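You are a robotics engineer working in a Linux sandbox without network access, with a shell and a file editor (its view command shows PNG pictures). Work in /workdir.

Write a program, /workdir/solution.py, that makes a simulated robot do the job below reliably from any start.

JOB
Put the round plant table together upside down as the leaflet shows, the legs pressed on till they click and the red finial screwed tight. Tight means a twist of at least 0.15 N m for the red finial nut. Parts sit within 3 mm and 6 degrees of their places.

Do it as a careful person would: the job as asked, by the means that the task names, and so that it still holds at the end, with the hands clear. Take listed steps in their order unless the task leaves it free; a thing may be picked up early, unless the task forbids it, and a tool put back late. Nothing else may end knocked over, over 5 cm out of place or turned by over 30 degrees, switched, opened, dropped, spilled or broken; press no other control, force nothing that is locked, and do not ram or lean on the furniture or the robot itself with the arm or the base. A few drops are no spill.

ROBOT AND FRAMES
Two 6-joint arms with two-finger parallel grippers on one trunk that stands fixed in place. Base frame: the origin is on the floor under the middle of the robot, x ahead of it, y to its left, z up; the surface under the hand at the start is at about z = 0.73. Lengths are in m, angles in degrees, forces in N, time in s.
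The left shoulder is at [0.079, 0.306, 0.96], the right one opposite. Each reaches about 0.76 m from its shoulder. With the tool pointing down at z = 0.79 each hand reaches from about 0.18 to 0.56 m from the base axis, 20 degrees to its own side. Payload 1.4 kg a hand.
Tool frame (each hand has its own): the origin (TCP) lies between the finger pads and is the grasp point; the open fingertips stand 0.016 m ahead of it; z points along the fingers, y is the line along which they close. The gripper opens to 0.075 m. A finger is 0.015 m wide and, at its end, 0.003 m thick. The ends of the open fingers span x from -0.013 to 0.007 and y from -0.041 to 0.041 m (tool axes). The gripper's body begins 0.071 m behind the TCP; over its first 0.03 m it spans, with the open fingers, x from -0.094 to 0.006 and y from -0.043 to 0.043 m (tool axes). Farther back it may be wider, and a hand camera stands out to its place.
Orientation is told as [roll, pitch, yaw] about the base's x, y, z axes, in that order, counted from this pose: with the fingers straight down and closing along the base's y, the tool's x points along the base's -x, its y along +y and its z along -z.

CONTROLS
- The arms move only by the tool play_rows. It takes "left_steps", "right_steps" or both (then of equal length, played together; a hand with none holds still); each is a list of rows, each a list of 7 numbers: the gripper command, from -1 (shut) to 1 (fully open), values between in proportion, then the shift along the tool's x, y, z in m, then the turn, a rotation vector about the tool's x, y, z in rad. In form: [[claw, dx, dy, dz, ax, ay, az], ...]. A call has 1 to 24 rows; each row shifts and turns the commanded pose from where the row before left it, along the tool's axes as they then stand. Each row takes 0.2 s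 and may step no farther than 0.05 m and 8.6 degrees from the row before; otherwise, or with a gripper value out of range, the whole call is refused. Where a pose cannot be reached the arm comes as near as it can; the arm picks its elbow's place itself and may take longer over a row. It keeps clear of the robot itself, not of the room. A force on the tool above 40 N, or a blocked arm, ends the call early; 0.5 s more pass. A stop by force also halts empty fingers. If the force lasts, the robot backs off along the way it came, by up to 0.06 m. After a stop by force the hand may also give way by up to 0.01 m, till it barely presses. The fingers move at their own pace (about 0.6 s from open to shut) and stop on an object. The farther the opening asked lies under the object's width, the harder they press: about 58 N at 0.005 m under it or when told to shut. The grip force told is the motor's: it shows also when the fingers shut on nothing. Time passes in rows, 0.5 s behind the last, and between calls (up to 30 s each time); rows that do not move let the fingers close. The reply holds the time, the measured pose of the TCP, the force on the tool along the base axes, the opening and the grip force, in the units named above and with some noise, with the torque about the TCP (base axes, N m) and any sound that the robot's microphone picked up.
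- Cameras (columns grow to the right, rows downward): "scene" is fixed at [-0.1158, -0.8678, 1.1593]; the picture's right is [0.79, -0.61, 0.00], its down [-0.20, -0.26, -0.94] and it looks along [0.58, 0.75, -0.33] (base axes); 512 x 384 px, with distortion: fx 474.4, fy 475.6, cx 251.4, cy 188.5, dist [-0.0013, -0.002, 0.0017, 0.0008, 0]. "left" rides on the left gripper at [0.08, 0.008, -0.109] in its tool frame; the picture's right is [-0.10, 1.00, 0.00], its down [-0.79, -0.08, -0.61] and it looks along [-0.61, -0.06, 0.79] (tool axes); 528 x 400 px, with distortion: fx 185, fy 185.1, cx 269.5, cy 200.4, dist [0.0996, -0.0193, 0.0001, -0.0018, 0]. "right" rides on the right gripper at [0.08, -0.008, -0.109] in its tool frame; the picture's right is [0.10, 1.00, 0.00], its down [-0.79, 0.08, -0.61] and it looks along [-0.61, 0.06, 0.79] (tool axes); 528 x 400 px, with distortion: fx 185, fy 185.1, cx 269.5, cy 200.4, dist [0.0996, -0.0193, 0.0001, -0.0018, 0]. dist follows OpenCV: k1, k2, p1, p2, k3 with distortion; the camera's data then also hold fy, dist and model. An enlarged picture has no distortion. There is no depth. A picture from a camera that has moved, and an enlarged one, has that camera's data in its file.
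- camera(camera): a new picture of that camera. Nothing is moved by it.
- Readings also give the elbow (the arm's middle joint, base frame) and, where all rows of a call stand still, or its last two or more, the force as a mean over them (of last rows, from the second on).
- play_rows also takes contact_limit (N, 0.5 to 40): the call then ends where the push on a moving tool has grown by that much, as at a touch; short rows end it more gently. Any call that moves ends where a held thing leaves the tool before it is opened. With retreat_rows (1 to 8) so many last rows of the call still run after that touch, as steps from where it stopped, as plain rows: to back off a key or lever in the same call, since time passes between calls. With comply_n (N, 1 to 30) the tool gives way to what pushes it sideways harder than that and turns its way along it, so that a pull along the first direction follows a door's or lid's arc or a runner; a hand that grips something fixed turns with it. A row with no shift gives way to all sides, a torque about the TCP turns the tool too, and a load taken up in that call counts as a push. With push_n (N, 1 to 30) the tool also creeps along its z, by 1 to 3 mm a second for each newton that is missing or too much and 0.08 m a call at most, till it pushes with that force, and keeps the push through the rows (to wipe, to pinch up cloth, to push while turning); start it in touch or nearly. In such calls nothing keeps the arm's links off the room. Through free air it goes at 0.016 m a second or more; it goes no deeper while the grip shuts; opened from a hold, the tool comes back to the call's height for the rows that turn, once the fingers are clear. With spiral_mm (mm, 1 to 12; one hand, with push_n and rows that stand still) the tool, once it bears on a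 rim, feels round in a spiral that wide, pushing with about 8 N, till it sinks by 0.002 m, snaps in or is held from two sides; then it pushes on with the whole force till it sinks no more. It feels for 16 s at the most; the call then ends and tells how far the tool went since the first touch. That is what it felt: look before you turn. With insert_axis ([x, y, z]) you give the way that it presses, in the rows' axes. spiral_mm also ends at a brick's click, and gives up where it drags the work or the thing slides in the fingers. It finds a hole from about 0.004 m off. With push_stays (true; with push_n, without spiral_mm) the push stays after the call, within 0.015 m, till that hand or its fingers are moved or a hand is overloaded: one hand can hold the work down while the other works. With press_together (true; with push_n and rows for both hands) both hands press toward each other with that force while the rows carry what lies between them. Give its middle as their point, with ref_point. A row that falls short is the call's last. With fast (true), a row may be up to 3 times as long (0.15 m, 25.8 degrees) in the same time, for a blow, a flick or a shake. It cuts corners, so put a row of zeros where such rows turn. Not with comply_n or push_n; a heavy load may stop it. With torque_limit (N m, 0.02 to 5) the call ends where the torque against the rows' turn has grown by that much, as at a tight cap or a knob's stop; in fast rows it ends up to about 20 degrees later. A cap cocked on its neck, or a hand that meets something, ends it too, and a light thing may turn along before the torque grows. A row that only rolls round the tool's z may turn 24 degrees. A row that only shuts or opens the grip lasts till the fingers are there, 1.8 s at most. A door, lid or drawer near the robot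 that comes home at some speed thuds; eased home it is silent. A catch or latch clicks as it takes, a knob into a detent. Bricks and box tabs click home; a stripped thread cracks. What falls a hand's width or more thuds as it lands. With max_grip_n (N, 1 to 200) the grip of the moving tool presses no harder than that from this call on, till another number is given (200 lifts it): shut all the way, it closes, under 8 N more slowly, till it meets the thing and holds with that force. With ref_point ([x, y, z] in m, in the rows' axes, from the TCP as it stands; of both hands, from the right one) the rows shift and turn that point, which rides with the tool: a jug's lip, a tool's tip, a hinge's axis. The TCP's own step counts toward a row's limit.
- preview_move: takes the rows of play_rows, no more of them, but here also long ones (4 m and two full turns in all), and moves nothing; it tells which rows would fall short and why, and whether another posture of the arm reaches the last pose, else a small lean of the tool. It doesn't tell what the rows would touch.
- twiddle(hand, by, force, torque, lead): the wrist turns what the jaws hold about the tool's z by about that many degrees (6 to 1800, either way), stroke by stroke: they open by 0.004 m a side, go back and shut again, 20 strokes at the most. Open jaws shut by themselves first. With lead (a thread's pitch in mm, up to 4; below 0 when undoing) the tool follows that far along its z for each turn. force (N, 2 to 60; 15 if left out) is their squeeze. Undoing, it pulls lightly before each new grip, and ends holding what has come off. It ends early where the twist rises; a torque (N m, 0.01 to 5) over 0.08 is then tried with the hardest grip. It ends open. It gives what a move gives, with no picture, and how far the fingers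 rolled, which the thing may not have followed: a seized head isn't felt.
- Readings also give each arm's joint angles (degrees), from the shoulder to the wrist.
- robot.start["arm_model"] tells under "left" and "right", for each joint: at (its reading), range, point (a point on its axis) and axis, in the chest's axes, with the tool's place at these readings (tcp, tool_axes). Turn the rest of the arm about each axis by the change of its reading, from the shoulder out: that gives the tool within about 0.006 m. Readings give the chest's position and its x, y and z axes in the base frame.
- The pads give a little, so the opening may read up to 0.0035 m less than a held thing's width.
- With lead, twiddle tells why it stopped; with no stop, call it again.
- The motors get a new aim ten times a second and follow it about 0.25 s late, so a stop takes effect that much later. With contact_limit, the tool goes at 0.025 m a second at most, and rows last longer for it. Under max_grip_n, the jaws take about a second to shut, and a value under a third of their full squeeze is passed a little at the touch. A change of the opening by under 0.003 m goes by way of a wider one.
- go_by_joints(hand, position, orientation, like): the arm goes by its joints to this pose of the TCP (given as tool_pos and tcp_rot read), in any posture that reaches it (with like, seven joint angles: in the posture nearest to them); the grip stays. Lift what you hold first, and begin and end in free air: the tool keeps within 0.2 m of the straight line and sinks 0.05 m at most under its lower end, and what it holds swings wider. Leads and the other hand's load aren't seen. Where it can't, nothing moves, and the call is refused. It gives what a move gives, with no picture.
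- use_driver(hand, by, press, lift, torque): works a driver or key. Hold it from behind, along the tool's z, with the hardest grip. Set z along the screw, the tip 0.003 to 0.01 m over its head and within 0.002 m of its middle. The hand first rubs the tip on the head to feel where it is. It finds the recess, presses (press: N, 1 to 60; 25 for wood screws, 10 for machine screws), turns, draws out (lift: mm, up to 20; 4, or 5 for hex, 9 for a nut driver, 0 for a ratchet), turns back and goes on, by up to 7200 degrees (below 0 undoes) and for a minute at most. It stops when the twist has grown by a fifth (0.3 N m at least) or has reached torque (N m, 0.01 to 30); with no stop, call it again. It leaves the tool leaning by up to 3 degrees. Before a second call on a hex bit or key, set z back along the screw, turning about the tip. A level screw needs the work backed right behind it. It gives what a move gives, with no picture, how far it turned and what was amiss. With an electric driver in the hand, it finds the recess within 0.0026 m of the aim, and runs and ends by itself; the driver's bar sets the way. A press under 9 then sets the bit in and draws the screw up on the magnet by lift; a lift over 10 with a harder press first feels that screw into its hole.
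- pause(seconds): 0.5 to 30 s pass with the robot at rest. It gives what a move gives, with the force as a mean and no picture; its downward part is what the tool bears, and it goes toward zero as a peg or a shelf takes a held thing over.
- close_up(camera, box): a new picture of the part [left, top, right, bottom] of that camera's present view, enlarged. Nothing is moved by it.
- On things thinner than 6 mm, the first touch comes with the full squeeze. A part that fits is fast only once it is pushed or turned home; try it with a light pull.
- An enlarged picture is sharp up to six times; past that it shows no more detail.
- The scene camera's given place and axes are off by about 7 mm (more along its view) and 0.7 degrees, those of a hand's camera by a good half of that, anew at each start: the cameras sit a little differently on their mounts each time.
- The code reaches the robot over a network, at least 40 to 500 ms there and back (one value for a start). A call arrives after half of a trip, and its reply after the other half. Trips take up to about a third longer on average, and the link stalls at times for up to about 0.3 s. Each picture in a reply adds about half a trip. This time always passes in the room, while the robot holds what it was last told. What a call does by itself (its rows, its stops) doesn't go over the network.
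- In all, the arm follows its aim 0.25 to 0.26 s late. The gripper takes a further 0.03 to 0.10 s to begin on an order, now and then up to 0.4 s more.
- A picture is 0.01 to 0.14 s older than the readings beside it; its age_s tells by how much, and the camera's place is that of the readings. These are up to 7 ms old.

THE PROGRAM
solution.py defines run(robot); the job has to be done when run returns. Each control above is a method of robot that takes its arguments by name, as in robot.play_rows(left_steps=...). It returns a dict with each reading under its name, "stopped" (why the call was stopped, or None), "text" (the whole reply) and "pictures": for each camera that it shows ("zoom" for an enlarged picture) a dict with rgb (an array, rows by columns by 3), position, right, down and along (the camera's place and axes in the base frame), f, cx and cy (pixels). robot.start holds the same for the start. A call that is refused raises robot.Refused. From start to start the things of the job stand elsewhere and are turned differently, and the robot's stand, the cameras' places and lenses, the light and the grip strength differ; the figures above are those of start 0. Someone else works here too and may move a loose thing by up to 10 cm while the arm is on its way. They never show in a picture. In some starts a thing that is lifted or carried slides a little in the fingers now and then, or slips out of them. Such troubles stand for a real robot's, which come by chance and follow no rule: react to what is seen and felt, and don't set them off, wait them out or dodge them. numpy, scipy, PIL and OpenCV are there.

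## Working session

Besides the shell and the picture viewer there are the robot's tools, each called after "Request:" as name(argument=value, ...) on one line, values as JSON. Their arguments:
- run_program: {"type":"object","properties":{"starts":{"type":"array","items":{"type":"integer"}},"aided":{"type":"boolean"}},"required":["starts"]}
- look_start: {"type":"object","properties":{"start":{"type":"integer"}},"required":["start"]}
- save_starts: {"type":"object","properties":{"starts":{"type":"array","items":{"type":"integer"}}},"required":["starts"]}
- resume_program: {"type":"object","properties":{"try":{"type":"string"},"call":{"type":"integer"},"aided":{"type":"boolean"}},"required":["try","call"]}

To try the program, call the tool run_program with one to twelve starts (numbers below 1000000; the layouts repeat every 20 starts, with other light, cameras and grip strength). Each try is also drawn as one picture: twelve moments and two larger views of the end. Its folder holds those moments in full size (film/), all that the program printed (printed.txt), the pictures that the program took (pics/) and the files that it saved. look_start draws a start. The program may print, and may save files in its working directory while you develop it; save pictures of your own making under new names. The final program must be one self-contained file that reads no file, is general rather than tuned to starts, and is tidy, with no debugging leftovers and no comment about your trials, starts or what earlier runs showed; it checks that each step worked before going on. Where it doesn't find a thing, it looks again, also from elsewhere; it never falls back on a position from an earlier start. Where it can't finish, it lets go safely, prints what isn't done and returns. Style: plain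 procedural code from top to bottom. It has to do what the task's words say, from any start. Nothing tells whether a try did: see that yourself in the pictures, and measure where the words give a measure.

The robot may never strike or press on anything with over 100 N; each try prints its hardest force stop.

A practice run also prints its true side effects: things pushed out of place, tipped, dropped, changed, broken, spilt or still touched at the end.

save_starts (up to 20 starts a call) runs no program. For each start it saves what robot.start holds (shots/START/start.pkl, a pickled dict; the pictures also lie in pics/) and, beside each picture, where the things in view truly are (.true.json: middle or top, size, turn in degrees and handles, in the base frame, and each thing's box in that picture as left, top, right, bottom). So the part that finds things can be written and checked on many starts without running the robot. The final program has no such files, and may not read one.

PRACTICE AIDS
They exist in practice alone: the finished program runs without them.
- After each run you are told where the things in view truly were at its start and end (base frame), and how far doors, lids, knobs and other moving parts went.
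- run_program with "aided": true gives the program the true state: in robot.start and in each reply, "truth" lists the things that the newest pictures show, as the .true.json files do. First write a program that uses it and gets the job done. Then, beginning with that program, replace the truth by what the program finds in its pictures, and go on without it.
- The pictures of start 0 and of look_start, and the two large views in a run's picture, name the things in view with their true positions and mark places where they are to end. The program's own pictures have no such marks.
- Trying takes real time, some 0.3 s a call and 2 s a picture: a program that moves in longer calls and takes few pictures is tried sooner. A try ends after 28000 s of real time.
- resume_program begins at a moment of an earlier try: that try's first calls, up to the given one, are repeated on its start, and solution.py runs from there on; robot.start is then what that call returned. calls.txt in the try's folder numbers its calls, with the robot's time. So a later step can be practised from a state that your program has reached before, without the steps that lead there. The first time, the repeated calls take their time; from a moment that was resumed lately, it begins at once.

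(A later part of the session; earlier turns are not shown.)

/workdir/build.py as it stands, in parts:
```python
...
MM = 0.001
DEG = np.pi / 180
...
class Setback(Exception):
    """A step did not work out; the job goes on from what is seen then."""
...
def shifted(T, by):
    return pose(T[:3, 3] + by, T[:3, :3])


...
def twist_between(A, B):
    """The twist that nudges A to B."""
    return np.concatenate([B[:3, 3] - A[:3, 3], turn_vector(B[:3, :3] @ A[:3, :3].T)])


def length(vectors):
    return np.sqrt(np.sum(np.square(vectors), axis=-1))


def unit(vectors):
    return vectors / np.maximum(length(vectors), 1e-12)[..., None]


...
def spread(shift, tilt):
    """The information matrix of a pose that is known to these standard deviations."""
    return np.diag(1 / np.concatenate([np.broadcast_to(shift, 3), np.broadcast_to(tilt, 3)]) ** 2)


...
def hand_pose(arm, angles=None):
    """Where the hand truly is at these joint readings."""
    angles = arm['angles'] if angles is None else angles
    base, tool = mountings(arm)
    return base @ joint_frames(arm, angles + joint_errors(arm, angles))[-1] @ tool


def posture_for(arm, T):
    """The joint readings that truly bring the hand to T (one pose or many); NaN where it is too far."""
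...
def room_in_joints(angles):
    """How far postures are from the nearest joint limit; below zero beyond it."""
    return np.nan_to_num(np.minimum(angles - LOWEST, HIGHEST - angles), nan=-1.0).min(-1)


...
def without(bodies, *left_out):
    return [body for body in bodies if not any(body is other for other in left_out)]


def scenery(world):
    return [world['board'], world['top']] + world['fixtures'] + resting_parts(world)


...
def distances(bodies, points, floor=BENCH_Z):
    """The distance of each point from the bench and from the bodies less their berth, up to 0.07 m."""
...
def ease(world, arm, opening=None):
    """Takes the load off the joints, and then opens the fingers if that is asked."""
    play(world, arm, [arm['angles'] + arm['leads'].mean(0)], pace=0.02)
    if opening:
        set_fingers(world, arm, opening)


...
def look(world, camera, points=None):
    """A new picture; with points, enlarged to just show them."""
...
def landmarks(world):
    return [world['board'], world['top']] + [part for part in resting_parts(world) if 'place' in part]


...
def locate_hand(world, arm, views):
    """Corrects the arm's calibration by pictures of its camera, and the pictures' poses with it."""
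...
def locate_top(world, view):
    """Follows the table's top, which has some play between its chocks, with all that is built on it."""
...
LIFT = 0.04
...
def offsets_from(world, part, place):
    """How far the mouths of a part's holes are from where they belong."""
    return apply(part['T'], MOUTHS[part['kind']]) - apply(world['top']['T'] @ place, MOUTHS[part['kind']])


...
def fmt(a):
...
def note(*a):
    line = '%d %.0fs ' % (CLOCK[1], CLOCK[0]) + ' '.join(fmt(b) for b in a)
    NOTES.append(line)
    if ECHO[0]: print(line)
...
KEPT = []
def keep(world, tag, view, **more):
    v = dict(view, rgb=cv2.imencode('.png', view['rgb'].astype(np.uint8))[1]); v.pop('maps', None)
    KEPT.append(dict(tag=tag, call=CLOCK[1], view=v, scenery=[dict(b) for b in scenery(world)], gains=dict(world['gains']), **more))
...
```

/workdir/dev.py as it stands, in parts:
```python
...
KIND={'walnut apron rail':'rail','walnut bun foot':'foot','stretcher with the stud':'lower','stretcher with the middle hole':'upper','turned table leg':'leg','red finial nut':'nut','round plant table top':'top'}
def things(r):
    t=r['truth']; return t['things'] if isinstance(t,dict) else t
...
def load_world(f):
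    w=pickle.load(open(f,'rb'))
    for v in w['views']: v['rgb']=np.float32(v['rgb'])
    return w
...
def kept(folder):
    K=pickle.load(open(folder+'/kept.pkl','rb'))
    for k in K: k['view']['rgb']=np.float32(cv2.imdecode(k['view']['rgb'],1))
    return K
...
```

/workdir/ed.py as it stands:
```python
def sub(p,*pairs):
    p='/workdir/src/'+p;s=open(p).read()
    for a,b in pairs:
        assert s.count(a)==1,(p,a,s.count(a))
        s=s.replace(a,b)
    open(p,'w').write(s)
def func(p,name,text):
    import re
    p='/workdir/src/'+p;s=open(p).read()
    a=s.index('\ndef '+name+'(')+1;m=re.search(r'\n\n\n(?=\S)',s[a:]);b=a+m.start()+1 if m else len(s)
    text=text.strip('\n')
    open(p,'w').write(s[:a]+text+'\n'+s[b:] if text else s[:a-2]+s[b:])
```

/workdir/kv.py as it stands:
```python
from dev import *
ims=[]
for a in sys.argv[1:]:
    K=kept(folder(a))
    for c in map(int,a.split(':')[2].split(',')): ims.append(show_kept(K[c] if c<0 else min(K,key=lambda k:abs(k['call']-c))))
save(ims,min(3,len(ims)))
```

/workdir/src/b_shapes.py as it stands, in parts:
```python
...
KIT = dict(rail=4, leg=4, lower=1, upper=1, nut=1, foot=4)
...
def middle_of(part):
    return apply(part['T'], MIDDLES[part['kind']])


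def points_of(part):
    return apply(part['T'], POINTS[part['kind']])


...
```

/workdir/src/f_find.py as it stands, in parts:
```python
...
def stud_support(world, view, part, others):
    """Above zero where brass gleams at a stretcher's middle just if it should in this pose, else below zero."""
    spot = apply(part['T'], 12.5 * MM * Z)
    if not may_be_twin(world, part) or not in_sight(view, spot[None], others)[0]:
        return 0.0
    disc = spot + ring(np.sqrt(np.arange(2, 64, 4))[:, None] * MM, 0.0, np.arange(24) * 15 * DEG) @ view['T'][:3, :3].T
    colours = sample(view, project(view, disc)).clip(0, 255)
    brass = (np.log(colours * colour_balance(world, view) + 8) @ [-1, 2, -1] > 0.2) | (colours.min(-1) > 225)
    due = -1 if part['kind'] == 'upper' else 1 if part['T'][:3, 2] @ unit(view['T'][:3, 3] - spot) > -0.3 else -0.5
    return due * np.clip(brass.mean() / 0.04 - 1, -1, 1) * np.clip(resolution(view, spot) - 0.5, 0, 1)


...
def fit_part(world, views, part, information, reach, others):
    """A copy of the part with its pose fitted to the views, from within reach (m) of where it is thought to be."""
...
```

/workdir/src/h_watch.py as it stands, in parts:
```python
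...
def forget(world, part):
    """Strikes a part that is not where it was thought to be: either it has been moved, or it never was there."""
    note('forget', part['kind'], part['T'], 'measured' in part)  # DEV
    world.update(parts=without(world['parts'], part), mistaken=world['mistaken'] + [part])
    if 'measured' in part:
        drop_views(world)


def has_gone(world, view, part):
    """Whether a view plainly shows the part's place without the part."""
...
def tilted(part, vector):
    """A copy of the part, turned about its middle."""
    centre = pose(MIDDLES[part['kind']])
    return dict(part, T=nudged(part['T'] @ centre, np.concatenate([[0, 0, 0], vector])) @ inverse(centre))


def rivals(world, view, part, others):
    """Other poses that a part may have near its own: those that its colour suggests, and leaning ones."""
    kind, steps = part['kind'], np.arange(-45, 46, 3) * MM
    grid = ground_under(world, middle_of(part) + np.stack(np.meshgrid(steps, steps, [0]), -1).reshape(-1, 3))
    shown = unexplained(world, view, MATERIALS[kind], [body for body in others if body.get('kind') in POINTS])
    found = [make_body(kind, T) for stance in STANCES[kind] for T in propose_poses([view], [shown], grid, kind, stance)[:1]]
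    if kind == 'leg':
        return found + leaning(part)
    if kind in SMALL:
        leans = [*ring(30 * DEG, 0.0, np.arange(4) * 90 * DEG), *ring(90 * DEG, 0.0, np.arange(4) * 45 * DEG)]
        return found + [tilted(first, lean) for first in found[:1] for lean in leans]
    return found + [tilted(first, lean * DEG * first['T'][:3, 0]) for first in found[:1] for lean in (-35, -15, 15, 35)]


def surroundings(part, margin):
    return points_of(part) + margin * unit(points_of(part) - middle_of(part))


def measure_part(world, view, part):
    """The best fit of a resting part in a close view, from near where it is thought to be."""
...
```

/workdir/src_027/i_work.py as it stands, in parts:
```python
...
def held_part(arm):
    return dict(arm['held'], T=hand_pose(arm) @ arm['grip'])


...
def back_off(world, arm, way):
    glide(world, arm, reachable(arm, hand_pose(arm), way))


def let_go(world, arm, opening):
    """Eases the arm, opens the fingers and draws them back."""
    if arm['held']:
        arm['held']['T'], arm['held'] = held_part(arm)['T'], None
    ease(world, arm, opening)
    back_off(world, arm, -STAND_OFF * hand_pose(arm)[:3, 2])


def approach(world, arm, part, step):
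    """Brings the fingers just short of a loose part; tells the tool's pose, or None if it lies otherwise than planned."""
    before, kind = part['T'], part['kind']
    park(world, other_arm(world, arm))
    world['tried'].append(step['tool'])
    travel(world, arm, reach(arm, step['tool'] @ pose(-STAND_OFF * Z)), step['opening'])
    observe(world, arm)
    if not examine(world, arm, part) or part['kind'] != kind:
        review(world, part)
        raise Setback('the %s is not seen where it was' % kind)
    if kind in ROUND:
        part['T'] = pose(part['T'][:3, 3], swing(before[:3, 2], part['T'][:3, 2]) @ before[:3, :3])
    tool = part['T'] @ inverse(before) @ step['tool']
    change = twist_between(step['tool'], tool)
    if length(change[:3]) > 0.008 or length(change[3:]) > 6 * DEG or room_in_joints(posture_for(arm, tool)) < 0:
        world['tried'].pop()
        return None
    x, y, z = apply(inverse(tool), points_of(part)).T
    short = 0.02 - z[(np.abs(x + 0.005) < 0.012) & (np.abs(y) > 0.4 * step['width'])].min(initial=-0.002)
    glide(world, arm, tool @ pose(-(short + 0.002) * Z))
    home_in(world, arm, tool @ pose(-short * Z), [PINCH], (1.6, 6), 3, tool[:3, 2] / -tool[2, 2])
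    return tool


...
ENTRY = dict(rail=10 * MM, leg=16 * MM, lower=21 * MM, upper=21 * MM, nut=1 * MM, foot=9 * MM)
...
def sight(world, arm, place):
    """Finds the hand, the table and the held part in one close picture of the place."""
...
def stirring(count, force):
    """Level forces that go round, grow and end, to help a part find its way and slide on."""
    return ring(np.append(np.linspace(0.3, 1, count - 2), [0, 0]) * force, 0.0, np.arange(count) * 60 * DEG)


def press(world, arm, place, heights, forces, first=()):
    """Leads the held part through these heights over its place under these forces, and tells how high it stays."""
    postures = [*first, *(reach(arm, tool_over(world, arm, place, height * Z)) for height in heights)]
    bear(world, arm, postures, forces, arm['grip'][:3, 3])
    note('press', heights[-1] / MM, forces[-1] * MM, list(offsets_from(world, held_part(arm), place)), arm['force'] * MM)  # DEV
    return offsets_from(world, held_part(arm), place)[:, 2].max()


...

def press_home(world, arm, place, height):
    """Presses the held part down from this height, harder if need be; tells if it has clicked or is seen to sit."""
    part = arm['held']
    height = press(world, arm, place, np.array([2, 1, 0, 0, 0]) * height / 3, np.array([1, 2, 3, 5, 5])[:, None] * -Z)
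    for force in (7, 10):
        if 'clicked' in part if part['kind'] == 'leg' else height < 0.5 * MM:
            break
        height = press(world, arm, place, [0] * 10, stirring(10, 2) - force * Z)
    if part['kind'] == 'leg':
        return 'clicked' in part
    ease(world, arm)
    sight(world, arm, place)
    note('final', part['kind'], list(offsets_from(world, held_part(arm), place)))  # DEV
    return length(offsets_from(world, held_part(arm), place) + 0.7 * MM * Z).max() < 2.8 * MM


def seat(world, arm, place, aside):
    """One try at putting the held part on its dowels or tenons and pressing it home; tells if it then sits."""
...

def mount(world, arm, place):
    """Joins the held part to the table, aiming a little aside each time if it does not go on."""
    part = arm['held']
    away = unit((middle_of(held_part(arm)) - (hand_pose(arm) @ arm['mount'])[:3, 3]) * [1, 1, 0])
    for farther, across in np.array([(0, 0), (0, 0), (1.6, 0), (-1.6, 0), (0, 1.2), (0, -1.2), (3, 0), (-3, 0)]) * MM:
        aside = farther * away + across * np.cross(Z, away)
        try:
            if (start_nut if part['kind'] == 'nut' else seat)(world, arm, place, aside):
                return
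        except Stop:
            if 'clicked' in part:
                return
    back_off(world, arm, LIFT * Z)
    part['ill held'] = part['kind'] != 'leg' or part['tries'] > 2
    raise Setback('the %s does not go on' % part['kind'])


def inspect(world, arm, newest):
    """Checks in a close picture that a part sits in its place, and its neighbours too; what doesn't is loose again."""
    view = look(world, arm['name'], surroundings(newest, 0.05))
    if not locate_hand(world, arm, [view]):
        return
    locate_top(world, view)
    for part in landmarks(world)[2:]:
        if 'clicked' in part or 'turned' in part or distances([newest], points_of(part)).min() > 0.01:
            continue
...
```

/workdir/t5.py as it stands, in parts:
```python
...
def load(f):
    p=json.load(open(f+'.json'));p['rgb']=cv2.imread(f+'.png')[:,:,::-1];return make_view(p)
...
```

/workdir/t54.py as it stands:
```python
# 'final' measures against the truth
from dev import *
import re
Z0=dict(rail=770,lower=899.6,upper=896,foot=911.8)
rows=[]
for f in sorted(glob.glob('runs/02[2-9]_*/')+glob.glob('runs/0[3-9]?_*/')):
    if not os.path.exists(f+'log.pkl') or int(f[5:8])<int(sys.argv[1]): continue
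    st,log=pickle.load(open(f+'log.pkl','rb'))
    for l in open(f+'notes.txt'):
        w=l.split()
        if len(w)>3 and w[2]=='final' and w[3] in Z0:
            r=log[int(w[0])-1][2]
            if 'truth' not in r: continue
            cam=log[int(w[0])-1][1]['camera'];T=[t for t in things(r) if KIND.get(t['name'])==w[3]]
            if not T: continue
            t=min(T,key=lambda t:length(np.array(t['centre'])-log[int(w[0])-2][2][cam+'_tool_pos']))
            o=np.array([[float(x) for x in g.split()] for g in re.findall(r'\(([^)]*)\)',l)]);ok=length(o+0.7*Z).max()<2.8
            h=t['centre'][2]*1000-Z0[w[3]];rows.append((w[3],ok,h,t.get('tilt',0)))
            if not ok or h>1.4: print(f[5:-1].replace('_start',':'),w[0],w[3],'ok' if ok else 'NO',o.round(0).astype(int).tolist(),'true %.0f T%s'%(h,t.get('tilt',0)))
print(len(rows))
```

```bash
cd /workdir && cat > /tmp/e.py <<'E'
from ed import *
sub('f_find.py',("""    due = -1 if part['kind'] == 'upper' else 1 if part['T'][:3, 2] @ unit(view['T'][:3, 3] - spot) > -0.3 else -0.5
""","""    due = 1 if part['kind'] == 'lower' and part['T'][:3, 2] @ unit(view['T'][:3, 3] - spot) > -0.3 else -1
"""))
sub('h_watch.py',("""    return found + [tilted(first, lean * DEG * first['T'][:3, 0]) for first in found[:1] for lean in (-35, -15, 15, 35)]
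""","""    return found + [tilted(dict(first, T=shifted(first['T'], abs(lean) * 0.01 * Z)), lean * first['T'][:3, 0])
                    for first in found[:1] for lean in np.array([-35, -15, 15, 35]) * DEG]
"""))
E
PYTHONPATH=/workdir python3 /tmp/e.py; cat > t56.py <<'E'
# re-run measure_part on kept examine views of given kinds, print changes
from dev import *
kinds=sys.argv[1].split(',');half=int(sys.argv[2]);n=0
for f in sorted(glob.glob(sys.argv[3] if len(sys.argv)>3 else 'runs/02[2-7]_start*'))[half::2]:
    if not os.path.exists(f+'/kept.pkl') or not glob.glob(f+'/world_*.pkl'): continue
    K=pickle.load(open(f+'/kept.pkl','rb'));w=load_world(sorted(glob.glob(f+'/world_*.pkl'))[0])
    for k in K:
        if k['tag']=='examine' and k['part']['kind'] in kinds:
            if f.endswith('027_start133') and 395<k['call']<550: continue
            v=dict(k['view'],rgb=np.float32(cv2.imdecode(k['view']['rgb'],1)))
            S=k['scenery'];w.update(board=S[0],top=S[1],parts=[b for b in S if b.get('kind') in KIT],gains=k['gains'])
            for arm in w['arms'].values(): arm['held']=None
            part=min(w['parts'],key=lambda p:length(p['T'][:3,3]-k['part']['T'][:3,3]))
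            b=measure_part(w,v,part);o=k['best'];n+=1
            if b['kind']!=o['kind'] or b['good']!=o['good'] or length(b['T'][:3,3]-o['T'][:3,3])>2*MM or b['T'][:3,2]@o['T'][:3,2]<0.997:
                print(f[5:],k['call'],o['kind'],fmt(o['T']),'%.2f'%o['share'],'->',b['kind'],fmt(b['T']),'%.2f'%b['share'],b['good'],flush=True)
print(n)
E
export OMP_NUM_THREADS=1; (timeout 560 python3 t56.py lower,upper 0 > /tmp/a & timeout 560 python3 t56.py lower,upper 1; wait; cat /tmp/a)
```

```text
027_start118 350 lower <520.2 -228.7 762.2 yaw 1.3 tilt 171.9> 0.70 -> lower <519.9 -226.1 756.7 yaw 0.5 tilt 178.2> 0.71 True
027_start118 353 upper <523.1 -227.0 756.6 yaw 0.8 tilt 175.5> 0.56 -> lower <536.5 -228.9 752.9 yaw 0.7 tilt 143.0> 0.74 True
027_start118 354 upper <521.9 -221.9 744.7 yaw 0.3 tilt 37.2> 0.86 -> lower <502.9 -228.3 759.2 yaw 0.3 tilt 171.3> 0.68 True
027_start118 361 lower <517.0 -230.1 755.6 yaw -0.0 tilt 138.1> 0.92 -> lower <520.4 -229.6 755.3 yaw 0.5 tilt 142.4> 0.92 True
027_start118 391 upper <374.2 -136.9 781.1 yaw 89.2 tilt 15.6> 0.84 -> lower <374.3 -133.7 792.7 yaw 89.2 tilt 164.4> 0.90 True
027_start118 400 lower <364.6 -138.3 754.9 yaw 84.4 tilt 0.5> 0.61 -> lower <373.6 -133.7 792.2 yaw 89.3 tilt 164.6> 0.89 True
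027_start118 404 upper <373.3 -136.9 780.2 yaw 89.2 tilt 15.3> 0.85 -> lower <373.5 -133.7 791.8 yaw 89.2 tilt 164.7> 0.90 True
122
022_start61 235 upper <394.3 -357.2 738.2 yaw 88.8 tilt 2.6> 0.62 -> upper <396.9 -359.1 753.4 yaw 87.4 tilt 157.7> 0.66 True
022_start61 238 upper <395.6 -333.2 738.5 yaw 89.5 tilt 1.0> 0.86 -> lower <395.5 -333.3 738.5 yaw 89.5 tilt 0.4> 0.91 True
027_start133 386 upper <457.4 -310.8 743.7 yaw 90.0 tilt 29.1> 0.80 -> upper <451.4 -310.6 754.6 yaw 89.9 tilt 150.6> 0.91 True
027_start133 389 upper <455.7 -310.4 744.0 yaw 90.1 tilt 19.2> 0.85 -> upper <451.9 -310.5 755.0 yaw 89.9 tilt 153.4> 0.89 True
027_start133 392 upper <457.4 -310.6 744.9 yaw 89.8 tilt 30.5> 0.83 -> upper <451.3 -310.6 755.0 yaw 89.9 tilt 149.3> 0.90 True
027_start133 395 upper <456.0 -310.5 743.5 yaw 90.1 tilt 21.0> 0.85 -> upper <451.7 -310.6 754.7 yaw 90.0 tilt 153.2> 0.90 True
027_start133 559 upper <434.5 -360.4 739.1 yaw -5.2 tilt 0.4> 0.86 -> upper <434.6 -360.5 751.2 yaw -5.1 tilt 179.6> 0.92 True
027_start133 562 upper <433.6 -360.5 740.1 yaw -5.1 tilt 0.2> 0.91 -> upper <434.6 -360.6 752.1 yaw -5.1 tilt 179.3> 0.92 True
111
```

```bash
cd /workdir && export OMP_NUM_THREADS=1; python3 t54.py 22 | cut -c1-110; cat > t57.py <<'E'
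# heights after release, measured (z and pitch loose) against the truth
from dev import *
Z0=dict(rail=770,lower=899.6,upper=896,foot=911.8);rows=[]
for f in sorted(glob.glob('runs/02[2-9]_*/')+glob.glob('runs/0[3-9]?_*/')):
    if not os.path.exists(f+'log.pkl') or int(f[5:8])<int(sys.argv[1]) or not glob.glob(f+'/world_*.pkl'): continue
    st,log=pickle.load(open(f+'log.pkl','rb'));K=pickle.load(open(f+'/kept.pkl','rb'));w=load_world(sorted(glob.glob(f+'/world_*.pkl'))[0])
    for k in K:
        if k['tag']=='confirm' and k['part']['kind'] in Z0:
            r=log[k['call']-1][2];kind=k['part']['kind']
            v=dict(k['view'],rgb=np.float32(cv2.imdecode(k['view']['rgb'],1)))
            S=k['scenery'];w.update(board=S[0],top=S[1],parts=[b for b in S if b.get('kind') in KIT],gains=k['gains'])
            for arm in w['arms'].values(): arm['held']=None
            part=min([p for p in w['parts'] if p['kind']==kind],key=lambda p:length(p['T'][:3,3]-k['part']['T'][:3,3]))
            T=[t for t in things(r) if KIND.get(t['name'])==kind] if 'truth' in r else []
            h=min(T,key=lambda t:length(np.array(t['centre'])-middle_of(part)))['centre'][2]*1000-Z0[kind] if T else np.nan
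            out=[]
            for dz in (0,-4):
                fit=fit_part(w,[v],dict(part,T=shifted(part['T'],dz*MM*Z)),spread((0.4*MM,0.4*MM,3*MM),DEG),0.005,without(scenery(w),part))
                out+=[offsets_from(w,fit,part['place'])[:,2].mean()/MM,fit['share']]
            rows.append((f[5:-1],k['call'],kind,h,*out,k['best']['share'],k['best']['seen']))
pickle.dump(rows,open('/tmp/h.pkl','wb'))
for kind in Z0:
    R=np.array([r[3:] for r in rows if r[2]==kind]);print(kind,len(R));print(np.nanpercentile(R,[0,3,50,97,100],axis=0))
E
time python3 t57.py 22
```

```text
022:62 644 foot ok [[-1, 0, 1]] true 2 T0
022:65 63 rail ok [[0, 1, 1], [0, 1, 2]] true 2 T3
022:65 187 rail NO [[0, -4, 0], [-1, -3, 11]] true 2 T2
022:73 77 rail NO [[0, 0, 0], [0, 0, 2]] true 2 T3
022:73 158 rail NO [[10, -2, 0], [10, -2, 1]] true 1 T3
022:74 88 rail NO [[0, 2, 3], [0, 2, 4]] true 2 T2
022:74 326 rail NO [[0, 2, 4], [0, 2, 0]] true 0 T0
022:74 346 rail NO [[0, 2, 4], [0, 2, 0]] true 0 T0
022:74 388 rail NO [[0, 2, 4], [0, 2, 0]] true 0 T1
022:79 519 foot NO [[-3, 0, 1]] true 0 T0
022:79 528 foot NO [[-2, 0, 1]] true 0 T1
023:80 91 rail NO [[2, 0, 0], [2, 0, 2]] true 1 T0
023:80 96 rail NO [[0, -1, 3], [0, -1, 4]] true 1 T1
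023:80 107 rail NO [[1, 0, 2], [1, -1, 3]] true 0 T1
023:80 112 rail NO [[-1, -1, 4], [-1, -1, 6]] true 1 T1
023:80 164 rail NO [[10, -1, -1], [10, -1, 0]] true 1 T2
023:80 167 rail NO [[10, -1, 0], [10, -1, 1]] true 2 T2
023:80 176 rail NO [[0, 3, -1], [0, 3, -1]] true 0 T0
023:80 179 rail NO [[0, 3, 0], [0, 3, 0]] true 1 T1
023:80 559 foot NO [[0, 0, 3]] true 4 T0
023:80 562 foot NO [[0, 0, 3]] true 3 T0
023:83 392 upper NO [[-12, 13, 0], [-12, 14, 7]] true 0 T0
023:83 397 upper NO [[-13, 13, 2], [-12, 13, 4]] true 1 T6
023:87 140 rail NO [[2, -1, 2], [2, -1, 2]] true 1 T1
023:89 307 upper NO [[8, -10, -3], [8, -9, 0]] true 0 T0
023:89 312 upper NO [[11, -2, 42], [10, -10, -1]] true 2 T2
023:89 365 upper NO [[6, -9, -3], [7, -7, 0]] true 0 T0
023:89 370 upper NO [[2, -4, 1], [3, -3, 0]] true 1 T1
023:89 378 upper NO [[6, -9, -3], [8, -8, 0]] true 0 T0
023:89 383 upper NO [[8, -9, 6], [8, -8, 1]] true 3 T2
023:89 405 upper NO [[5, -8, -2], [6, -7, 0]] true 0 T1
023:89 408 upper NO [[5, -8, 0], [6, -7, 0]] true 2 T1
023:92 632 foot NO [[0, 0, 3]] true 4 T1
023:92 635 foot ok [[0, 0, 2]] true 2 T1
026:105 404 lower NO [[1, 1, 5], [1, 0, 4]] true 4 T0
026:112 58 rail NO [[0, 3, -1], [0, 3, -2]] true 1 T1
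026:112 516 foot NO [[2, 0, 3]] true 3 T2
026:112 521 foot NO [[1, 0, 3]] true 3 T2
026:112 530 foot NO [[1, 0, 3]] true 4 T2
026:112 534 foot NO [[1, 0, 3]] true 3 T2
026:112 549 foot NO [[0, 0, 3]] true 3 T1
026:112 552 foot NO [[-1, 1, 3]] true 3 T2
026:112 562 foot NO [[-1, 0, 3]] true 3 T1
026:112 566 foot NO [[-1, 0, 3]] true 3 T2
026:112 577 foot NO [[-1, 0, 3]] true 3 T1
026:112 581 foot NO [[-1, 0, 3]] true 3 T2
026:112 593 foot NO [[0, 0, 4]] true 5 T1
026:112 598 foot NO [[0, 0, 3]] true 3 T1
026:112 617 foot NO [[0, 0, 3]] true 3 T1
026:112 620 foot NO [[-1, 0, 3]] true 3 T2
026:112 665 foot NO [[-2, 0, 2]] true 2 T1
026:117 57 rail NO [[0, -2, 1], [-1, -2, 3]] true 0 T0
026:117 62 rail NO [[-2, -2, 2], [-1, -2, 3]] true 0 T1
026:118 121 rail ok [[0, 0, 1], [0, 0, 2]] true 2 T2
027:103 589 foot NO [[-1, 1, 2]] true 2 T0
027:103 592 foot NO [[-2, 2, 1]] true 1 T1
027:103 603 foot NO [[-2, 2, 0]] true 0 T0
027:118 211 rail NO [[-1, 0, -1], [0, 0, 2]] true 1 T2
027:120 197 rail NO [[-1, 2, -4], [-1, 1, 6]] true 1 T1
027:120 202 rail NO [[-1, -1, 2], [-1, -1, 0]] true 3 T4
027:127 134 rail NO [[2, 0, 2], [2, 0, 1]] true 1 T1
027:127 137 rail NO [[2, 0, 1], [2, 0, 1]] true 1 T1
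027:127 145 rail NO [[3, 0, 3], [3, 0, 0]] true 0 T0
027:127 150 rail NO [[5, 0, 5], [6, 0, -2]] true 0 T0
027:127 404 upper NO [[1, 0, 4], [0, -1, -2]] true 0 T2
027:128 645 foot NO [[1, 0, 4]] true 4 T1
027:131 72 rail NO [[-1, -1, 1], [-1, -1, 2]] true 0 T0
027:133 486 upper NO [[1, 1, 4], [-1, -1, 8]] true 6 T178
027:133 491 upper NO [[1, 1, 4], [-2, -1, 15]] true 7 T177
027:133 504 upper NO [[0, -1, 7], [-3, -3, 17]] true 7 T177
027:133 509 upper NO [[0, 0, 8], [-2, -2, 14]] true 7 T175
027:133 521 upper NO [[0, 0, 8], [-3, -3, 16]] true 7 T173
027:133 526 upper NO [[0, -2, 12], [-5, -6, 31]] true 7 T175
027:134 49 rail NO [[0, 2, 2], [0, 2, 3]] true 2 T2
027:134 54 rail NO [[0, 2, 2], [0, 2, 4]] true 2 T3
027:134 64 rail NO [[0, 2, 2], [0, 2, 4]] true 2 T3
027:134 69 rail NO [[0, 2, 3], [0, 2, 4]] true 2 T3
027:134 87 rail NO [[0, 2, 3], [0, 2, 4]] true 3 T3
027:134 92 rail NO [[0, 2, 3], [0, 2, 4]] true 3 T3
027:134 134 rail NO [[0, 2, 3], [0, 2, 4]] true 3 T3
027:134 139 rail NO [[0, 2, 0], [0, 2, 3]] true 0 T1
027:134 402 rail NO [[0, 2, 4], [0, 2, -1]] true 0 T1
027:134 407 rail NO [[0, 1, 1], [0, 1, 4]] true 2 T3
027:134 416 rail NO [[0, 3, 5], [0, 4, -4]] true 0 T1
027:134 421 rail NO [[0, 3, 2], [0, 3, 2]] true 3 T4
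027:134 525 rail ok [[0, -1, 1], [0, -1, 1]] true 2 T0
446
rail 160
[[ 0.   -1.91  0.81 -7.57  0.81  0.8   0.92]
 [ 0.   -0.94  0.87 -1.22  0.87  0.87  0.95]
 [ 0.   -0.22  0.92 -0.37  0.92  0.92  0.99]
 [ 0.    1.09  0.93  0.76  0.93  0.93  0.99]
 [ 0.    5.98  0.93  6.02  0.93  0.93  0.99]]
lower 37
[[ 0.4  -1.5   0.87 -1.6   0.87  0.87  0.88]
 [ 0.4  -0.65  0.88 -0.73  0.88  0.88  0.91]
 [ 0.4  -0.33  0.9  -0.38  0.9   0.9   0.97]
 [ 0.4   0.91  0.91  0.77  0.91  0.91  0.98]
 [ 0.4   1.34  0.91  1.16  0.91  0.91  0.98]]
upper 36
[[ 0.   -0.73  0.85 -0.81  0.85  0.84  0.84]
 [ 0.   -0.69  0.85 -0.79  0.85  0.85  0.85]
 [ 0.    0.39  0.9   0.21  0.9   0.9   0.92]
 [ 0.    1.54  0.92  1.48  0.92  0.92  0.95]
 [ 0.    1.8   0.92  1.64  0.92  0.92  0.96]]
foot 131
[[ 0.2  -0.86  0.68 -1.    0.69  0.67  0.88]
 [ 0.2  -0.62  0.76 -0.65  0.76  0.77  0.9 ]
 [ 0.2   0.04  0.89  0.02  0.89  0.89  0.95]
 [ 0.2   0.76  0.92  0.65  0.92  0.92  0.98]
 [ 0.2   0.91  0.93  0.8   0.93  0.93  0.98]]
real	0m47.223s
user	0m44.116s
sys	0m1.081s
```

```bash
cd /workdir && export OMP_NUM_THREADS=1; python3 - <<'E'
import pickle
rows=pickle.load(open('/tmp/h.pkl','rb'))
for r in rows:
    if abs(r[4])>1.7 or abs(r[6])>1.7: print(r[:3],['%.2f'%x for x in r[3:]])
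E
cat src/e_look.py
```

```text
('022_start73', 138, 'rail') ['0.00', '1.85', '0.91', '0.72', '0.91', '0.91', '0.99']
('022_start76', 290, 'upper') ['0.00', '1.80', '0.90', '1.64', '0.90', '0.90', '0.89']
('026_start104', 46, 'rail') ['0.00', '5.98', '0.89', '6.02', '0.90', '0.91', '0.99']
('026_start106', 60, 'rail') ['0.00', '-1.91', '0.92', '-2.12', '0.92', '0.89', '0.99']
('027_start120', 214, 'rail') ['0.00', '1.06', '0.90', '-7.57', '0.90', '0.90', '0.93']
('027_start133', 144, 'rail') ['0.00', '3.59', '0.90', '2.92', '0.90', '0.88', '0.99']


# -------------------------------------------------------------------------------------- finding the board and hands

def place_view(world, view):
    """Sets a view's camera where it truly is, and notes the hands that may hide things in it."""
    arm = world['arms'].get(view['camera'])
    if arm:
        T = hand_pose(arm)
        own = hand_bodies(T, arm['opening']) + ([dict(arm['held'], T=T @ arm['grip'])] if arm['held'] else [])
        view.update(T=T @ arm['mount'], hands=own + arm_bodies(other_arm(world, arm)))
    else:
        view.update(T=world['scene'], hands=[body for arm in world['arms'].values() for body in arm_bodies(arm)])
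    return view


def look(world, camera, points=None):
    """A new picture; with points, enlarged to just show them."""
    whole = place_view(world, dict(world['lenses'][camera]))
    if points is None:
        picture = world['robot'].camera(camera=camera)['pictures'][camera]
    else:
        pixels = project(whole, points).clip(0, whole['size'])
        least = max(1 / 6, resolution(whole, points).mean() / 3)
        half = whole['size'] * np.clip((np.ptp(pixels, axis=0) + 16) / whole['size'], least, 1).max() / 2
        middle = np.clip((pixels.min(0) + pixels.max(0)) / 2, half, whole['size'] - half)
        frame = [int(round(edge)) for edge in (*(middle - half), *(middle + half))]
        picture = world['robot'].close_up(camera=camera, box=frame)['pictures']['zoom']
    return place_view(world, dict(make_view(picture), camera=camera))


def search_steps(reach):
    """Ever shorter reaches (px) for a fit whose first guess may be off by this much."""
    reaches = [float(np.clip(reach, 4, 70))]
    while reaches[-1] > 3:
        reaches.append(max(3.0, reaches[-1] / 2.3))
    return reaches


def landmarks(world):
    return [world['board'], world['top']] + [part for part in resting_parts(world) if 'place' in part]


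def fit_camera(world, views, T, information, reach, start=None):
    """Where the frame T, on which the views' camera rides, truly is, judged by the board and what is built on it."""
    known = landmarks(world)
    fit = fit_pose(views, known, without(scenery(world), *known), T, information, search_steps(reach), start)
    return dict(fit, T=nudged(T @ inverse(fit['T']) @ T, np.zeros(6)))


def locate_hand(world, arm, views):
    """Corrects the arm's calibration by pictures of its camera, and the pictures' poses with it."""
    T, rates, random = hand_pose(arm), error_rates(arm), np.random.default_rng(0)
    doubt = rates @ arm['doubt'] @ rates.T
    sway = np.sqrt(np.diag(doubt)[3:].max() + np.diag(doubt)[:3].max() / 0.2 ** 2)
    for widening in (1, 1.5, 1.5, 2, 2, 2, 2, 2, 3, 3) if sway > 1.2 * DEG else (1, 3):
        start = nudged(T, random.multivariate_normal(np.zeros(6), doubt * (widening - 1) * 2))
        reach = 3 * sway * np.sqrt(widening) * max(view['f'][0] for view in views)
        fit = fit_camera(world, views, T, np.linalg.inv(doubt) / widening ** 2, reach, start)
        note('locate', arm['name'], twist_between(T, fit['T']), fit['share'], fit['count'], sway / DEG)  # DEV
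        if fit['share'] > (np.interp(sway / DEG, (0.6, 1.5), (0.58, 0.74)) if fit['count'] > 40 else 0.8) and fit['count'] > 14:
            arm['doubt'][30:, 30:] += (widening ** 2 - 1) * np.diag(ERROR_SPREAD[5] ** 2)
            learn_errors(arm, rates, fit['T'], fit['won'])
            for view in views:
                place_view(world, view)
            return True
    return False


def locate_top(world, view):
    """Follows the table's top, which has some play between its chocks, with all that is built on it."""
    built = landmarks(world)[1:]
    fit = fit_pose([view], built, without(scenery(world), *built), world['top']['T'],
                   spread((MM, MM, 0.01 * MM), (0.01 * DEG, 0.01 * DEG, 1.5 * DEG)),
                   search_steps(3 * resolution(view, world['top']['T'][:3, 3])))
    note('top', twist_between(world['top']['T'], fit['T']), twist_between(world['board']['T'], fit['T']), fit['share'], fit['count'])  # DEV
    if fit['share'] > 0.6 and fit['count'] > 40:
        set_top(world, fit['T'])


def set_top(world, T):
    world['top']['T'] = level_pose(T, BENCH_Z + BOARD_HEIGHT)
    for part in landmarks(world)[2:]:
        part['T'] = world['top']['T'] @ part['place']


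def fit_mount(arm, view):
    """Learns from a picture of the open fingers how the camera sits on the hand."""
    T = view['T'] @ inverse(arm['mount'])
    roots = project(view, apply(T, [0.0065, 0, -0.042]))
    fit = fit_pose([dict(view, size=np.minimum(view['size'], [np.inf, roots[1]]), hands=[])],
                   hand_bodies(T, FULL_OPENING)[:2], [], T, spread(4 * MM, 0.4 * DEG), search_steps(0.09 * view['f'][0]))
    note('mount', arm['name'], twist_between(np.eye(4), inverse(T) @ fit['T']), fit['share'])  # DEV
    if fit['share'] > 0.7:
        arm['mount'] = inverse(fit['T']) @ view['T']
    return fit['share'] > 0.7


def find_board(world, view):
    """Finds the felt board with the round top on it in a view, and returns the camera's pose in the board's frame."""
    cell = 0.01
    xs, ys = np.meshgrid(np.arange(-0.3, 1.2, cell), np.arange(-1.2, 1.2, cell), indexing='ij')
    pixels = project(view, np.stack([xs, ys, np.full_like(xs, BENCH_Z + BOARD_HEIGHT)], -1))
    colours = sample(view, pixels)
    coolness = ((colours @ [-1, 0.5, 0.5] / (colours.sum(-1) + 30)).clip(-0.08, 0.01) + 0.035) * in_frame(view, pixels)
    offsets = np.stack(np.meshgrid(*[np.arange(-48, 49) * cell] * 2, [0], indexing='ij'), -1)[:, :, 0]
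    guesses = []
    for yaw in np.arange(-90, 90, 3) * DEG:
        beyond = (np.abs(offsets @ turn(yaw * Z))[..., :2] - [0.15, 0.4]).max(-1)
        felt = (beyond < 0) & (length(offsets) > 0.12)
        wood = ~felt & (beyond < 0.05)
        match = cv2.filter2D(coolness, -1, felt / felt.sum() - wood / wood.sum(), borderType=cv2.BORDER_CONSTANT)
        guesses.append((match.max(), xs.flat[match.argmax()], ys.flat[match.argmax()], yaw))
    fits = []
    for (_, x, y, yaw), flip in itertools.product(sorted(guesses)[-3:], (0, np.pi)):
        set_board(world, pose((x, y, BENCH_Z), turn((yaw + flip) * Z)))
        fit = fit_camera(world, [view], view['T'], spread(0.03, 2 * DEG), 0.03 * view['f'][0])
        fits.append(dict(fit, T=inverse(world['board']['T']) @ fit['T']))
    best = max(fits, key=lambda fit: fit['share'])
    return best['T'] if best['share'] > 0.55 and best['count'] > 60 else None


def set_board(world, T):
    world['board'], world['top'] = make_body('board', T), make_body('top', shifted(T, BOARD_HEIGHT * Z))


def level_pose(T, height):
    return pose((*T[:2, 3], height), turn(np.arctan2(T[1, 0], T[0, 0]) * Z))


def make_world(robot):
    start = robot.start
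    lenses = {name: dict(make_view(picture), camera=name) for name, picture in start['pictures'].items()}
    return dict(robot=robot, arms={name: make_arm(start, name) for name in HANDS}, lenses=lenses, parts=[],
                gains={}, views=[], mistaken=[], unknown=[], tried=[], random=np.random.default_rng(0),
                scene=lenses['scene']['T'], fixtures=[dict(solids=STAND, T=np.eye(4), berth=8 * MM)])


def get_bearings(world):
    """Finds the board and the true poses of the three cameras."""
    for attempt, name in enumerate(('scene', 'scene') + HANDS):
        first = look(world, name) if attempt else place_view(world, dict(world['lenses'][name]))
        camera = find_board(world, first)
        if camera is not None:
            break
    else:
        raise Setback('the parts board is not to be seen')
    board = level_pose(first['T'] @ inverse(camera), BENCH_Z)
    set_board(world, board)
    offsets = []
    for arm in world['arms'].values():
        fit_mount(arm, place_view(world, dict(world['lenses'][arm['name']])))
        if hasattr(world['robot'], 'camera'):  # DEV
            fit_mount(arm, look(world, arm['name'], apply(hand_pose(arm), [(0.007, -0.06, -0.04), (0.007, 0.06, -0.04), (0.01, 0, 0.02)])))
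        kept = dict(errors=arm['errors'].copy(), doubt=arm['doubt'].copy())
        if locate_hand(world, arm, [place_view(world, dict(world['lenses'][arm['name']]))]):
            offsets.append(twist_between(hand_pose(arm), arm['read'])[:3] * [1, 1, 0])
        arm.update(kept)
    set_board(world, shifted(board, np.mean(offsets or [0], 0)))
    if first['camera'] == 'scene':
        world['scene'] = world['board']['T'] @ camera
    views = [place_view(world, dict(lens)) for lens in world['lenses'].values()]
    views = [view for view in views if view['camera'] == 'scene' or locate_hand(world, world['arms'][view['camera']], [view])]
    for view in views:
        colour_balance(world, view)
    find_leaflet(world, views)
    world['views'] = views
```

```bash
cd /workdir && cat > /tmp/e.py <<'E'
from ed import *
sub('i_work.py',("""    change = twist_between(step['tool'], tool)
    if length(change[:3]) > 0.008 or length(change[3:]) > 6 * DEG or room_in_joints(posture_for(arm, tool)) < 0:
        world['tried'].pop()
        return None
""","""    # A part that seems to lie a little otherwise at every look is taken all the same.
    replans = part.pop('replans', 0)
    shift, swung = length(twist_between(step['tool'], tool).reshape(2, 3)) / (1 if replans < 2 else 2)
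    if shift > 0.008 or swung > 6 * DEG or room_in_joints(posture_for(arm, tool)) < 0:
        world['tried'].pop()
        part['replans'] = replans + 1
        return None
"""),
("""    mount(world, arm, place)
    part.update(place""","""    try:
        mount(world, arm, place)
    except Setback:
        withdraw(world, arm, place, opening)
        raise
    part.update(place"""))
func('i_work.py','press_home','''def press_home(world, arm, place, height):
    """Presses the held part down from this height, harder if need be; tells if it has clicked or is seen to be on."""
    part = arm['held']
    height = press(world, arm, place, np.array([2, 1, 0, 0, 0]) * height / 3, np.array([1, 2, 3, 5, 5])[:, None] * -Z)
    for force in (7, 10):
        if 'clicked' in part if part['kind'] == 'leg' else height < 2 * MM:
            break
        height = press(world, arm, place, [0] * 10, stirring(10, 2) - force * Z)
    if part['kind'] == 'leg':
        return 'clicked' in part
    ease(world, arm)
    sight(world, arm, place)
    note('final', part['kind'], list(offsets_from(world, held_part(arm), place)))  # DEV
    # The fit is loose: a part that is this far on slides the rest of the way once the fingers open.
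    heights = offsets_from(world, held_part(arm), place)[:, 2]
    return heights.mean() < 4.5 * MM and heights.max() < 7 * MM
''')
func('i_work.py','mount','''def mount(world, arm, place):
    """Joins the held part to the table, aiming a little aside each time if it does not go on."""
    part, first_grip = arm['held'], arm['grip']
    away = unit((middle_of(held_part(arm)) - (hand_pose(arm) @ arm['mount'])[:3, 3]) * [1, 1, 0])
    for farther, across in np.array([(0, 0), (0, 0), (1.6, 0), (-1.6, 0), (0, 1.2), (0, -1.2), (3, 0), (-3, 0)]) * MM:
        aside = farther * away + across * np.cross(Z, away)
        try:
            if (start_nut if part['kind'] == 'nut' else seat)(world, arm, place, aside):
                return
        except Stop:
            if 'clicked' in part:
                return
        if arm['grip'][:3, 2] @ first_grip[:3, 2] < np.cos(12 * DEG):
            raise Setback('the %s has turned in the fingers' % part['kind'])
    part['ill held'] = part['kind'] != 'leg' or part['tries'] > 2
    raise Setback('the %s does not go on' % part['kind'])


def withdraw(world, arm, place, opening):
    """Lifts the held part clear of its dowels or tenons; one that can't be lifted that far is let go."""
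    with suppress(Setback):
        back_off(world, arm, LIFT * Z)
    if arm['held'] and offsets_from(world, held_part(arm), place)[:, 2].min() < ENTRY[arm['held']['kind']]:
        let_go(world, arm, opening)
''')
func('i_work.py','inspect','''def displaced(world, view, part, newest):
    """A fit of a joined part, if the view plainly shows it out of its place."""
    others = without(scenery(world), part)
    seated = fit_part(world, [view], part, spread(0.6 * MM, DEG), 0.002, others)
    note('confirm', part['kind'], newest, list(offsets_from(world, seated, part['place'])), seated['share'], seated['seen'])  # DEV
    keep(world, 'confirm', view, part=dict(part), best=seated) if newest else None  # DEV
    if seated['seen'] > 0.4 and seated['share'] < 0.7:
        fit, needed = measure_part(world, view, part), max(0.7, seated['share'] + 0.2)
    elif newest and part['kind'] != 'rail':
        fit, needed = fit_part(world, [view], part, spread((0.4 * MM, 0.4 * MM, 3 * MM), DEG), 0.005, others), 0.8
    else:
        return None
    if fit['share'] > needed and length(offsets_from(world, fit, part['place'])).mean() > 3 * MM:
        return fit


def inspect(world, arm, newest):
    """Checks in a close picture that a part sits in its place, and its neighbours too; what doesn't is loose again."""
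    view = look(world, arm['name'], surroundings(newest, 0.05))
    if not locate_hand(world, arm, [view]):
        return
    locate_top(world, view)
    for part in landmarks(world)[2:]:
        if 'clicked' in part or 'turned' in part or distances([newest], points_of(part)).min() > 0.01:
            continue
        fit = displaced(world, view, part, part is newest)
        if fit:
            print('The %s is not in its place.' % part['kind'])
            part.update(fit)
            del part['place']
        elif has_gone(world, view, part):
            forget(world, part)
''')
E
PYTHONPATH=/workdir python3 /tmp/e.py; cat > t58.py <<'E'
# displaced() on kept confirm views: false alarms, and alarms when the place is put 5 mm lower
from dev import *
n={};hit={}
for f in sorted(glob.glob('runs/02[2-9]_*/')+glob.glob('runs/0[3-9]?_*/'))[int(sys.argv[1])::2]:
    if not os.path.exists(f+'log.pkl') or not glob.glob(f+'/world_*.pkl'): continue
    K=pickle.load(open(f+'/kept.pkl','rb'));w=load_world(sorted(glob.glob(f+'/world_*.pkl'))[0])
    for k in K:
        if k['tag']=='confirm' and 'turned' not in k['part']:
            kind=k['part']['kind']
            v=dict(k['view'],rgb=np.float32(cv2.imdecode(k['view']['rgb'],1)))
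            S=k['scenery'];w.update(board=S[0],top=S[1],parts=[b for b in S if b.get('kind') in KIT],gains=k['gains'])
            for arm in w['arms'].values(): arm['held']=None
            part=min([p for p in w['parts'] if p['kind']==kind],key=lambda p:length(p['T'][:3,3]-k['part']['T'][:3,3]))
            fit=displaced(w,v,part,True)
            if fit or has_gone(w,v,part): print(f,k['call'],kind,fit and fmt(list(offsets_from(w,fit,part['place']))))
            part.update(T=shifted(part['T'],-5*MM*Z),place=shifted(part['place'],-5*MM*Z))
            n[kind]=n.get(kind,0)+1;hit[kind]=hit.get(kind,0)+bool(displaced(w,v,part,True));KEPT.clear()
print(n,hit)
E
export OMP_NUM_THREADS=1; (python3 t58.py 0 > /tmp/a & python3 t58.py 1; wait; cat /tmp/a)
```

```text
{'rail': 80, 'lower': 19, 'upper': 19, 'nut': 19, 'foot': 72} {'rail': 0, 'lower': 19, 'upper': 19, 'nut': 19, 'foot': 70}
{'rail': 80, 'lower': 18, 'upper': 17, 'nut': 15, 'foot': 59} {'rail': 0, 'lower': 18, 'upper': 17, 'nut': 15, 'foot': 55}
```

```bash
cd /workdir && cat > /tmp/e.py <<'E'
from ed import *
func('i_work.py','displaced','''def displaced(world, view, part):
    """A fit of a joined part, if the view plainly shows it out of its place."""
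    others = without(scenery(world), part)
    seated = fit_part(world, [view], part, spread(0.6 * MM, DEG), 0.002, others)
    fit, gain = fit_part(world, [view], part, spread((0.4 * MM, 0.4 * MM, 3 * MM), DEG), 0.005, others), 0.03
    note('confirm', part['kind'], list(offsets_from(world, fit, part['place'])), seated['share'], fit['share'], seated['seen'])  # DEV
    if seated['seen'] > 0.4 and fit['share'] < 0.7:
        fit, gain = measure_part(world, view, part), 0.2
    plain = seated['seen'] > 0.4 and fit['share'] > max(0.7, seated['share'] + gain)
    return fit if plain and length(offsets_from(world, fit, part['place'])).mean() > 3 * MM else None
''')
sub('i_work.py',("""        fit = displaced(world, view, part, part is newest)
""","""        fit = displaced(world, view, part)
        keep(world, 'confirm', view, part=dict(part), best=fit or dict(part)) if fit or part is newest else None  # DEV
"""))
E
PYTHONPATH=/workdir python3 /tmp/e.py; python3 - <<'E'
s=open('/workdir/t58.py').read()
s=s.replace("""            fit=displaced(w,v,part,True)
            if fit or has_gone(w,v,part): print(f,k['call'],kind,fit and fmt(list(offsets_from(w,fit,part['place']))))
""","""            for p in landmarks(w)[2:]:
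                if 'clicked' in p or 'turned' in p or distances([part], points_of(p)).min() > 0.01: continue
                fit=displaced(w,v,p)
                if fit or has_gone(w,v,p): print(f,k['call'],kind,p['kind'],fit and fmt(list(offsets_from(w,fit,p['place']))))
""").replace('part,True','part')
open('/workdir/t58.py','w').write(s)
E
export OMP_NUM_THREADS=1; (python3 t58.py 0 > /tmp/a & python3 t58.py 1; wait; cat /tmp/a)
```

```text
{'rail': 80, 'lower': 19, 'upper': 19, 'nut': 19, 'foot': 72} {'rail': 12, 'lower': 2, 'upper': 2, 'nut': 10, 'foot': 14}
{'rail': 80, 'lower': 18, 'upper': 17, 'nut': 15, 'foot': 59} {'rail': 18, 'lower': 2, 'upper': 2, 'nut': 11, 'foot': 21}
```

```bash
cd /workdir && cat > t59.py <<'E'
from dev import *
rows=[]
for f in sorted(glob.glob('runs/02[2-9]_*/')+glob.glob('runs/0[3-9]?_*/'))[int(sys.argv[1])::2]:
    if not os.path.exists(f+'log.pkl') or not glob.glob(f+'/world_*.pkl'): continue
    K=pickle.load(open(f+'/kept.pkl','rb'));w=load_world(sorted(glob.glob(f+'/world_*.pkl'))[0])
    for k in K:
        if k['tag']=='confirm' and 'turned' not in k['part']:
            kind=k['part']['kind']
            v=dict(k['view'],rgb=np.float32(cv2.imdecode(k['view']['rgb'],1)))
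            S=k['scenery'];w.update(board=S[0],top=S[1],parts=[b for b in S if b.get('kind') in KIT],gains=k['gains'])
            for arm in w['arms'].values(): arm['held']=None
            part=min([p for p in w['parts'] if p['kind']==kind],key=lambda p:length(p['T'][:3,3]-k['part']['T'][:3,3]))
            others=without(scenery(w),part)
            for dz in (0,-5):
                p=dict(part,T=shifted(part['T'],dz*MM*Z),place=shifted(part['place'],dz*MM*Z))
                a=fit_part(w,[v],p,spread((0.3*MM,0.3*MM,0.05*MM),0.3*DEG),0.002,others)
                b=fit_part(w,[v],p,spread((0.3*MM,0.3*MM,3*MM),0.3*DEG),0.005,others)
                rows.append((f,k['call'],kind,dz,a['share'],b['share'],length(offsets_from(w,b,p['place'])).mean()/MM))
pickle.dump(rows,open('/tmp/r%s.pkl'%sys.argv[1],'wb'))
E
export OMP_NUM_THREADS=1; (python3 t59.py 0 & python3 t59.py 1; wait); python3 - <<'E'
import pickle,numpy as np
np.set_printoptions(precision=2,suppress=True,linewidth=200)
rows=sum([pickle.load(open('/tmp/r%d.pkl'%i,'rb')) for i in (0,1)],[])
for kind in ('rail','lower','upper','nut','foot'):
  for dz in (0,-5):
    R=np.array([r[4:] for r in rows if r[2]==kind and r[3]==dz]);q=[0,5,50,95,100]
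    print(kind,dz,'share',np.percentile(R[:,1],q),'gain',np.percentile(R[:,1]-R[:,0],q),'off',np.percentile(R[:,2],q),'hit',np.mean(R[:,2]>3).round(2),np.mean((R[:,2]>3)&(R[:,1]>R[:,0]+0.01)).round(2))
E
```

```text
rail 0 share [0.79 0.88 0.92 0.93 0.93] gain [-0.03 -0.    0.    0.01  0.15] off [0.11 0.22 0.46 1.02 5.74] hit 0.01 0.01
rail -5 share [0.79 0.88 0.92 0.93 0.93] gain [0.01 0.04 0.08 0.14 0.5 ] off [2.58 3.97 4.58 5.06 8.45] hit 0.99 0.99
lower 0 share [0.86 0.88 0.9  0.91 0.91] gain [-0.01 -0.    0.    0.    0.01] off [0.22 0.29 0.47 0.74 1.43] hit 0.0 0.0
lower -5 share [0.86 0.88 0.9  0.91 0.91] gain [0.03 0.04 0.11 0.13 0.17] off [3.61 4.25 4.57 5.35 5.57] hit 1.0 1.0
upper 0 share [0.84 0.85 0.9  0.91 0.92] gain [-0.01 -0.    0.    0.    0.01] off [0.21 0.26 0.51 0.99 1.17] hit 0.0 0.0
upper -5 share [0.84 0.85 0.9  0.91 0.92] gain [0.01 0.03 0.07 0.15 0.21] off [4.3  4.41 5.07 5.79 6.  ] hit 1.0 1.0
nut 0 share [0.83 0.88 0.92 0.92 0.93] gain [-0.02 -0.01  0.    0.    0.  ] off [0.13 0.18 0.38 1.   2.67] hit 0.0 0.0
nut -5 share [0.83 0.88 0.92 0.92 0.93] gain [0.04 0.04 0.3  0.42 0.47] off [3.93 4.05 4.67 4.9  4.92] hit 1.0 1.0
foot 0 share [0.67 0.78 0.89 0.92 0.93] gain [-0.02 -0.01  0.    0.03  0.08] off [0.11 0.2  0.53 0.89 1.18] hit 0.0 0.0
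foot -5 share [0.67 0.78 0.89 0.92 0.93] gain [-0.    0.05  0.31  0.52  0.57] off [3.94 4.35 4.94 5.56 5.73] hit 1.0 0.99
```

```bash
cd /workdir && python3 - <<'E'
import pickle,numpy as np
rows=sum([pickle.load(open('/tmp/r%d.pkl'%i,'rb')) for i in (0,1)],[])
for r in rows:
    if r[3]==0 and r[6]>1.5: print(r)
E
export OMP_NUM_THREADS=1; python3 kv.py 026:104:46 027:133:144 027:120:214
```

```text
('runs/022_start73/', 138, 'rail', 0, np.float64(0.9074419478120883), np.float64(0.9103609646469562), np.float64(1.7374132816040748))
('runs/027_start120/', 214, 'rail', 0, np.float64(0.7569110772278994), np.float64(0.9056907908120905), np.float64(1.7936977395399578))
('runs/027_start133/', 144, 'rail', 0, np.float64(0.8735077808021738), np.float64(0.897820557098477), np.float64(3.576678628329684))
('runs/023_start83/', 549, 'nut', 0, np.float64(0.8380611336238647), np.float64(0.8271826378338741), np.float64(2.67132021353312))
('runs/026_start104/', 46, 'rail', 0, np.float64(0.9151331564654837), np.float64(0.891064225084768), np.float64(5.737616371984053))
('runs/026_start106/', 60, 'rail', 0, np.float64(0.886476818197933), np.float64(0.9228497635906789), np.float64(1.5418952758414985))
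```

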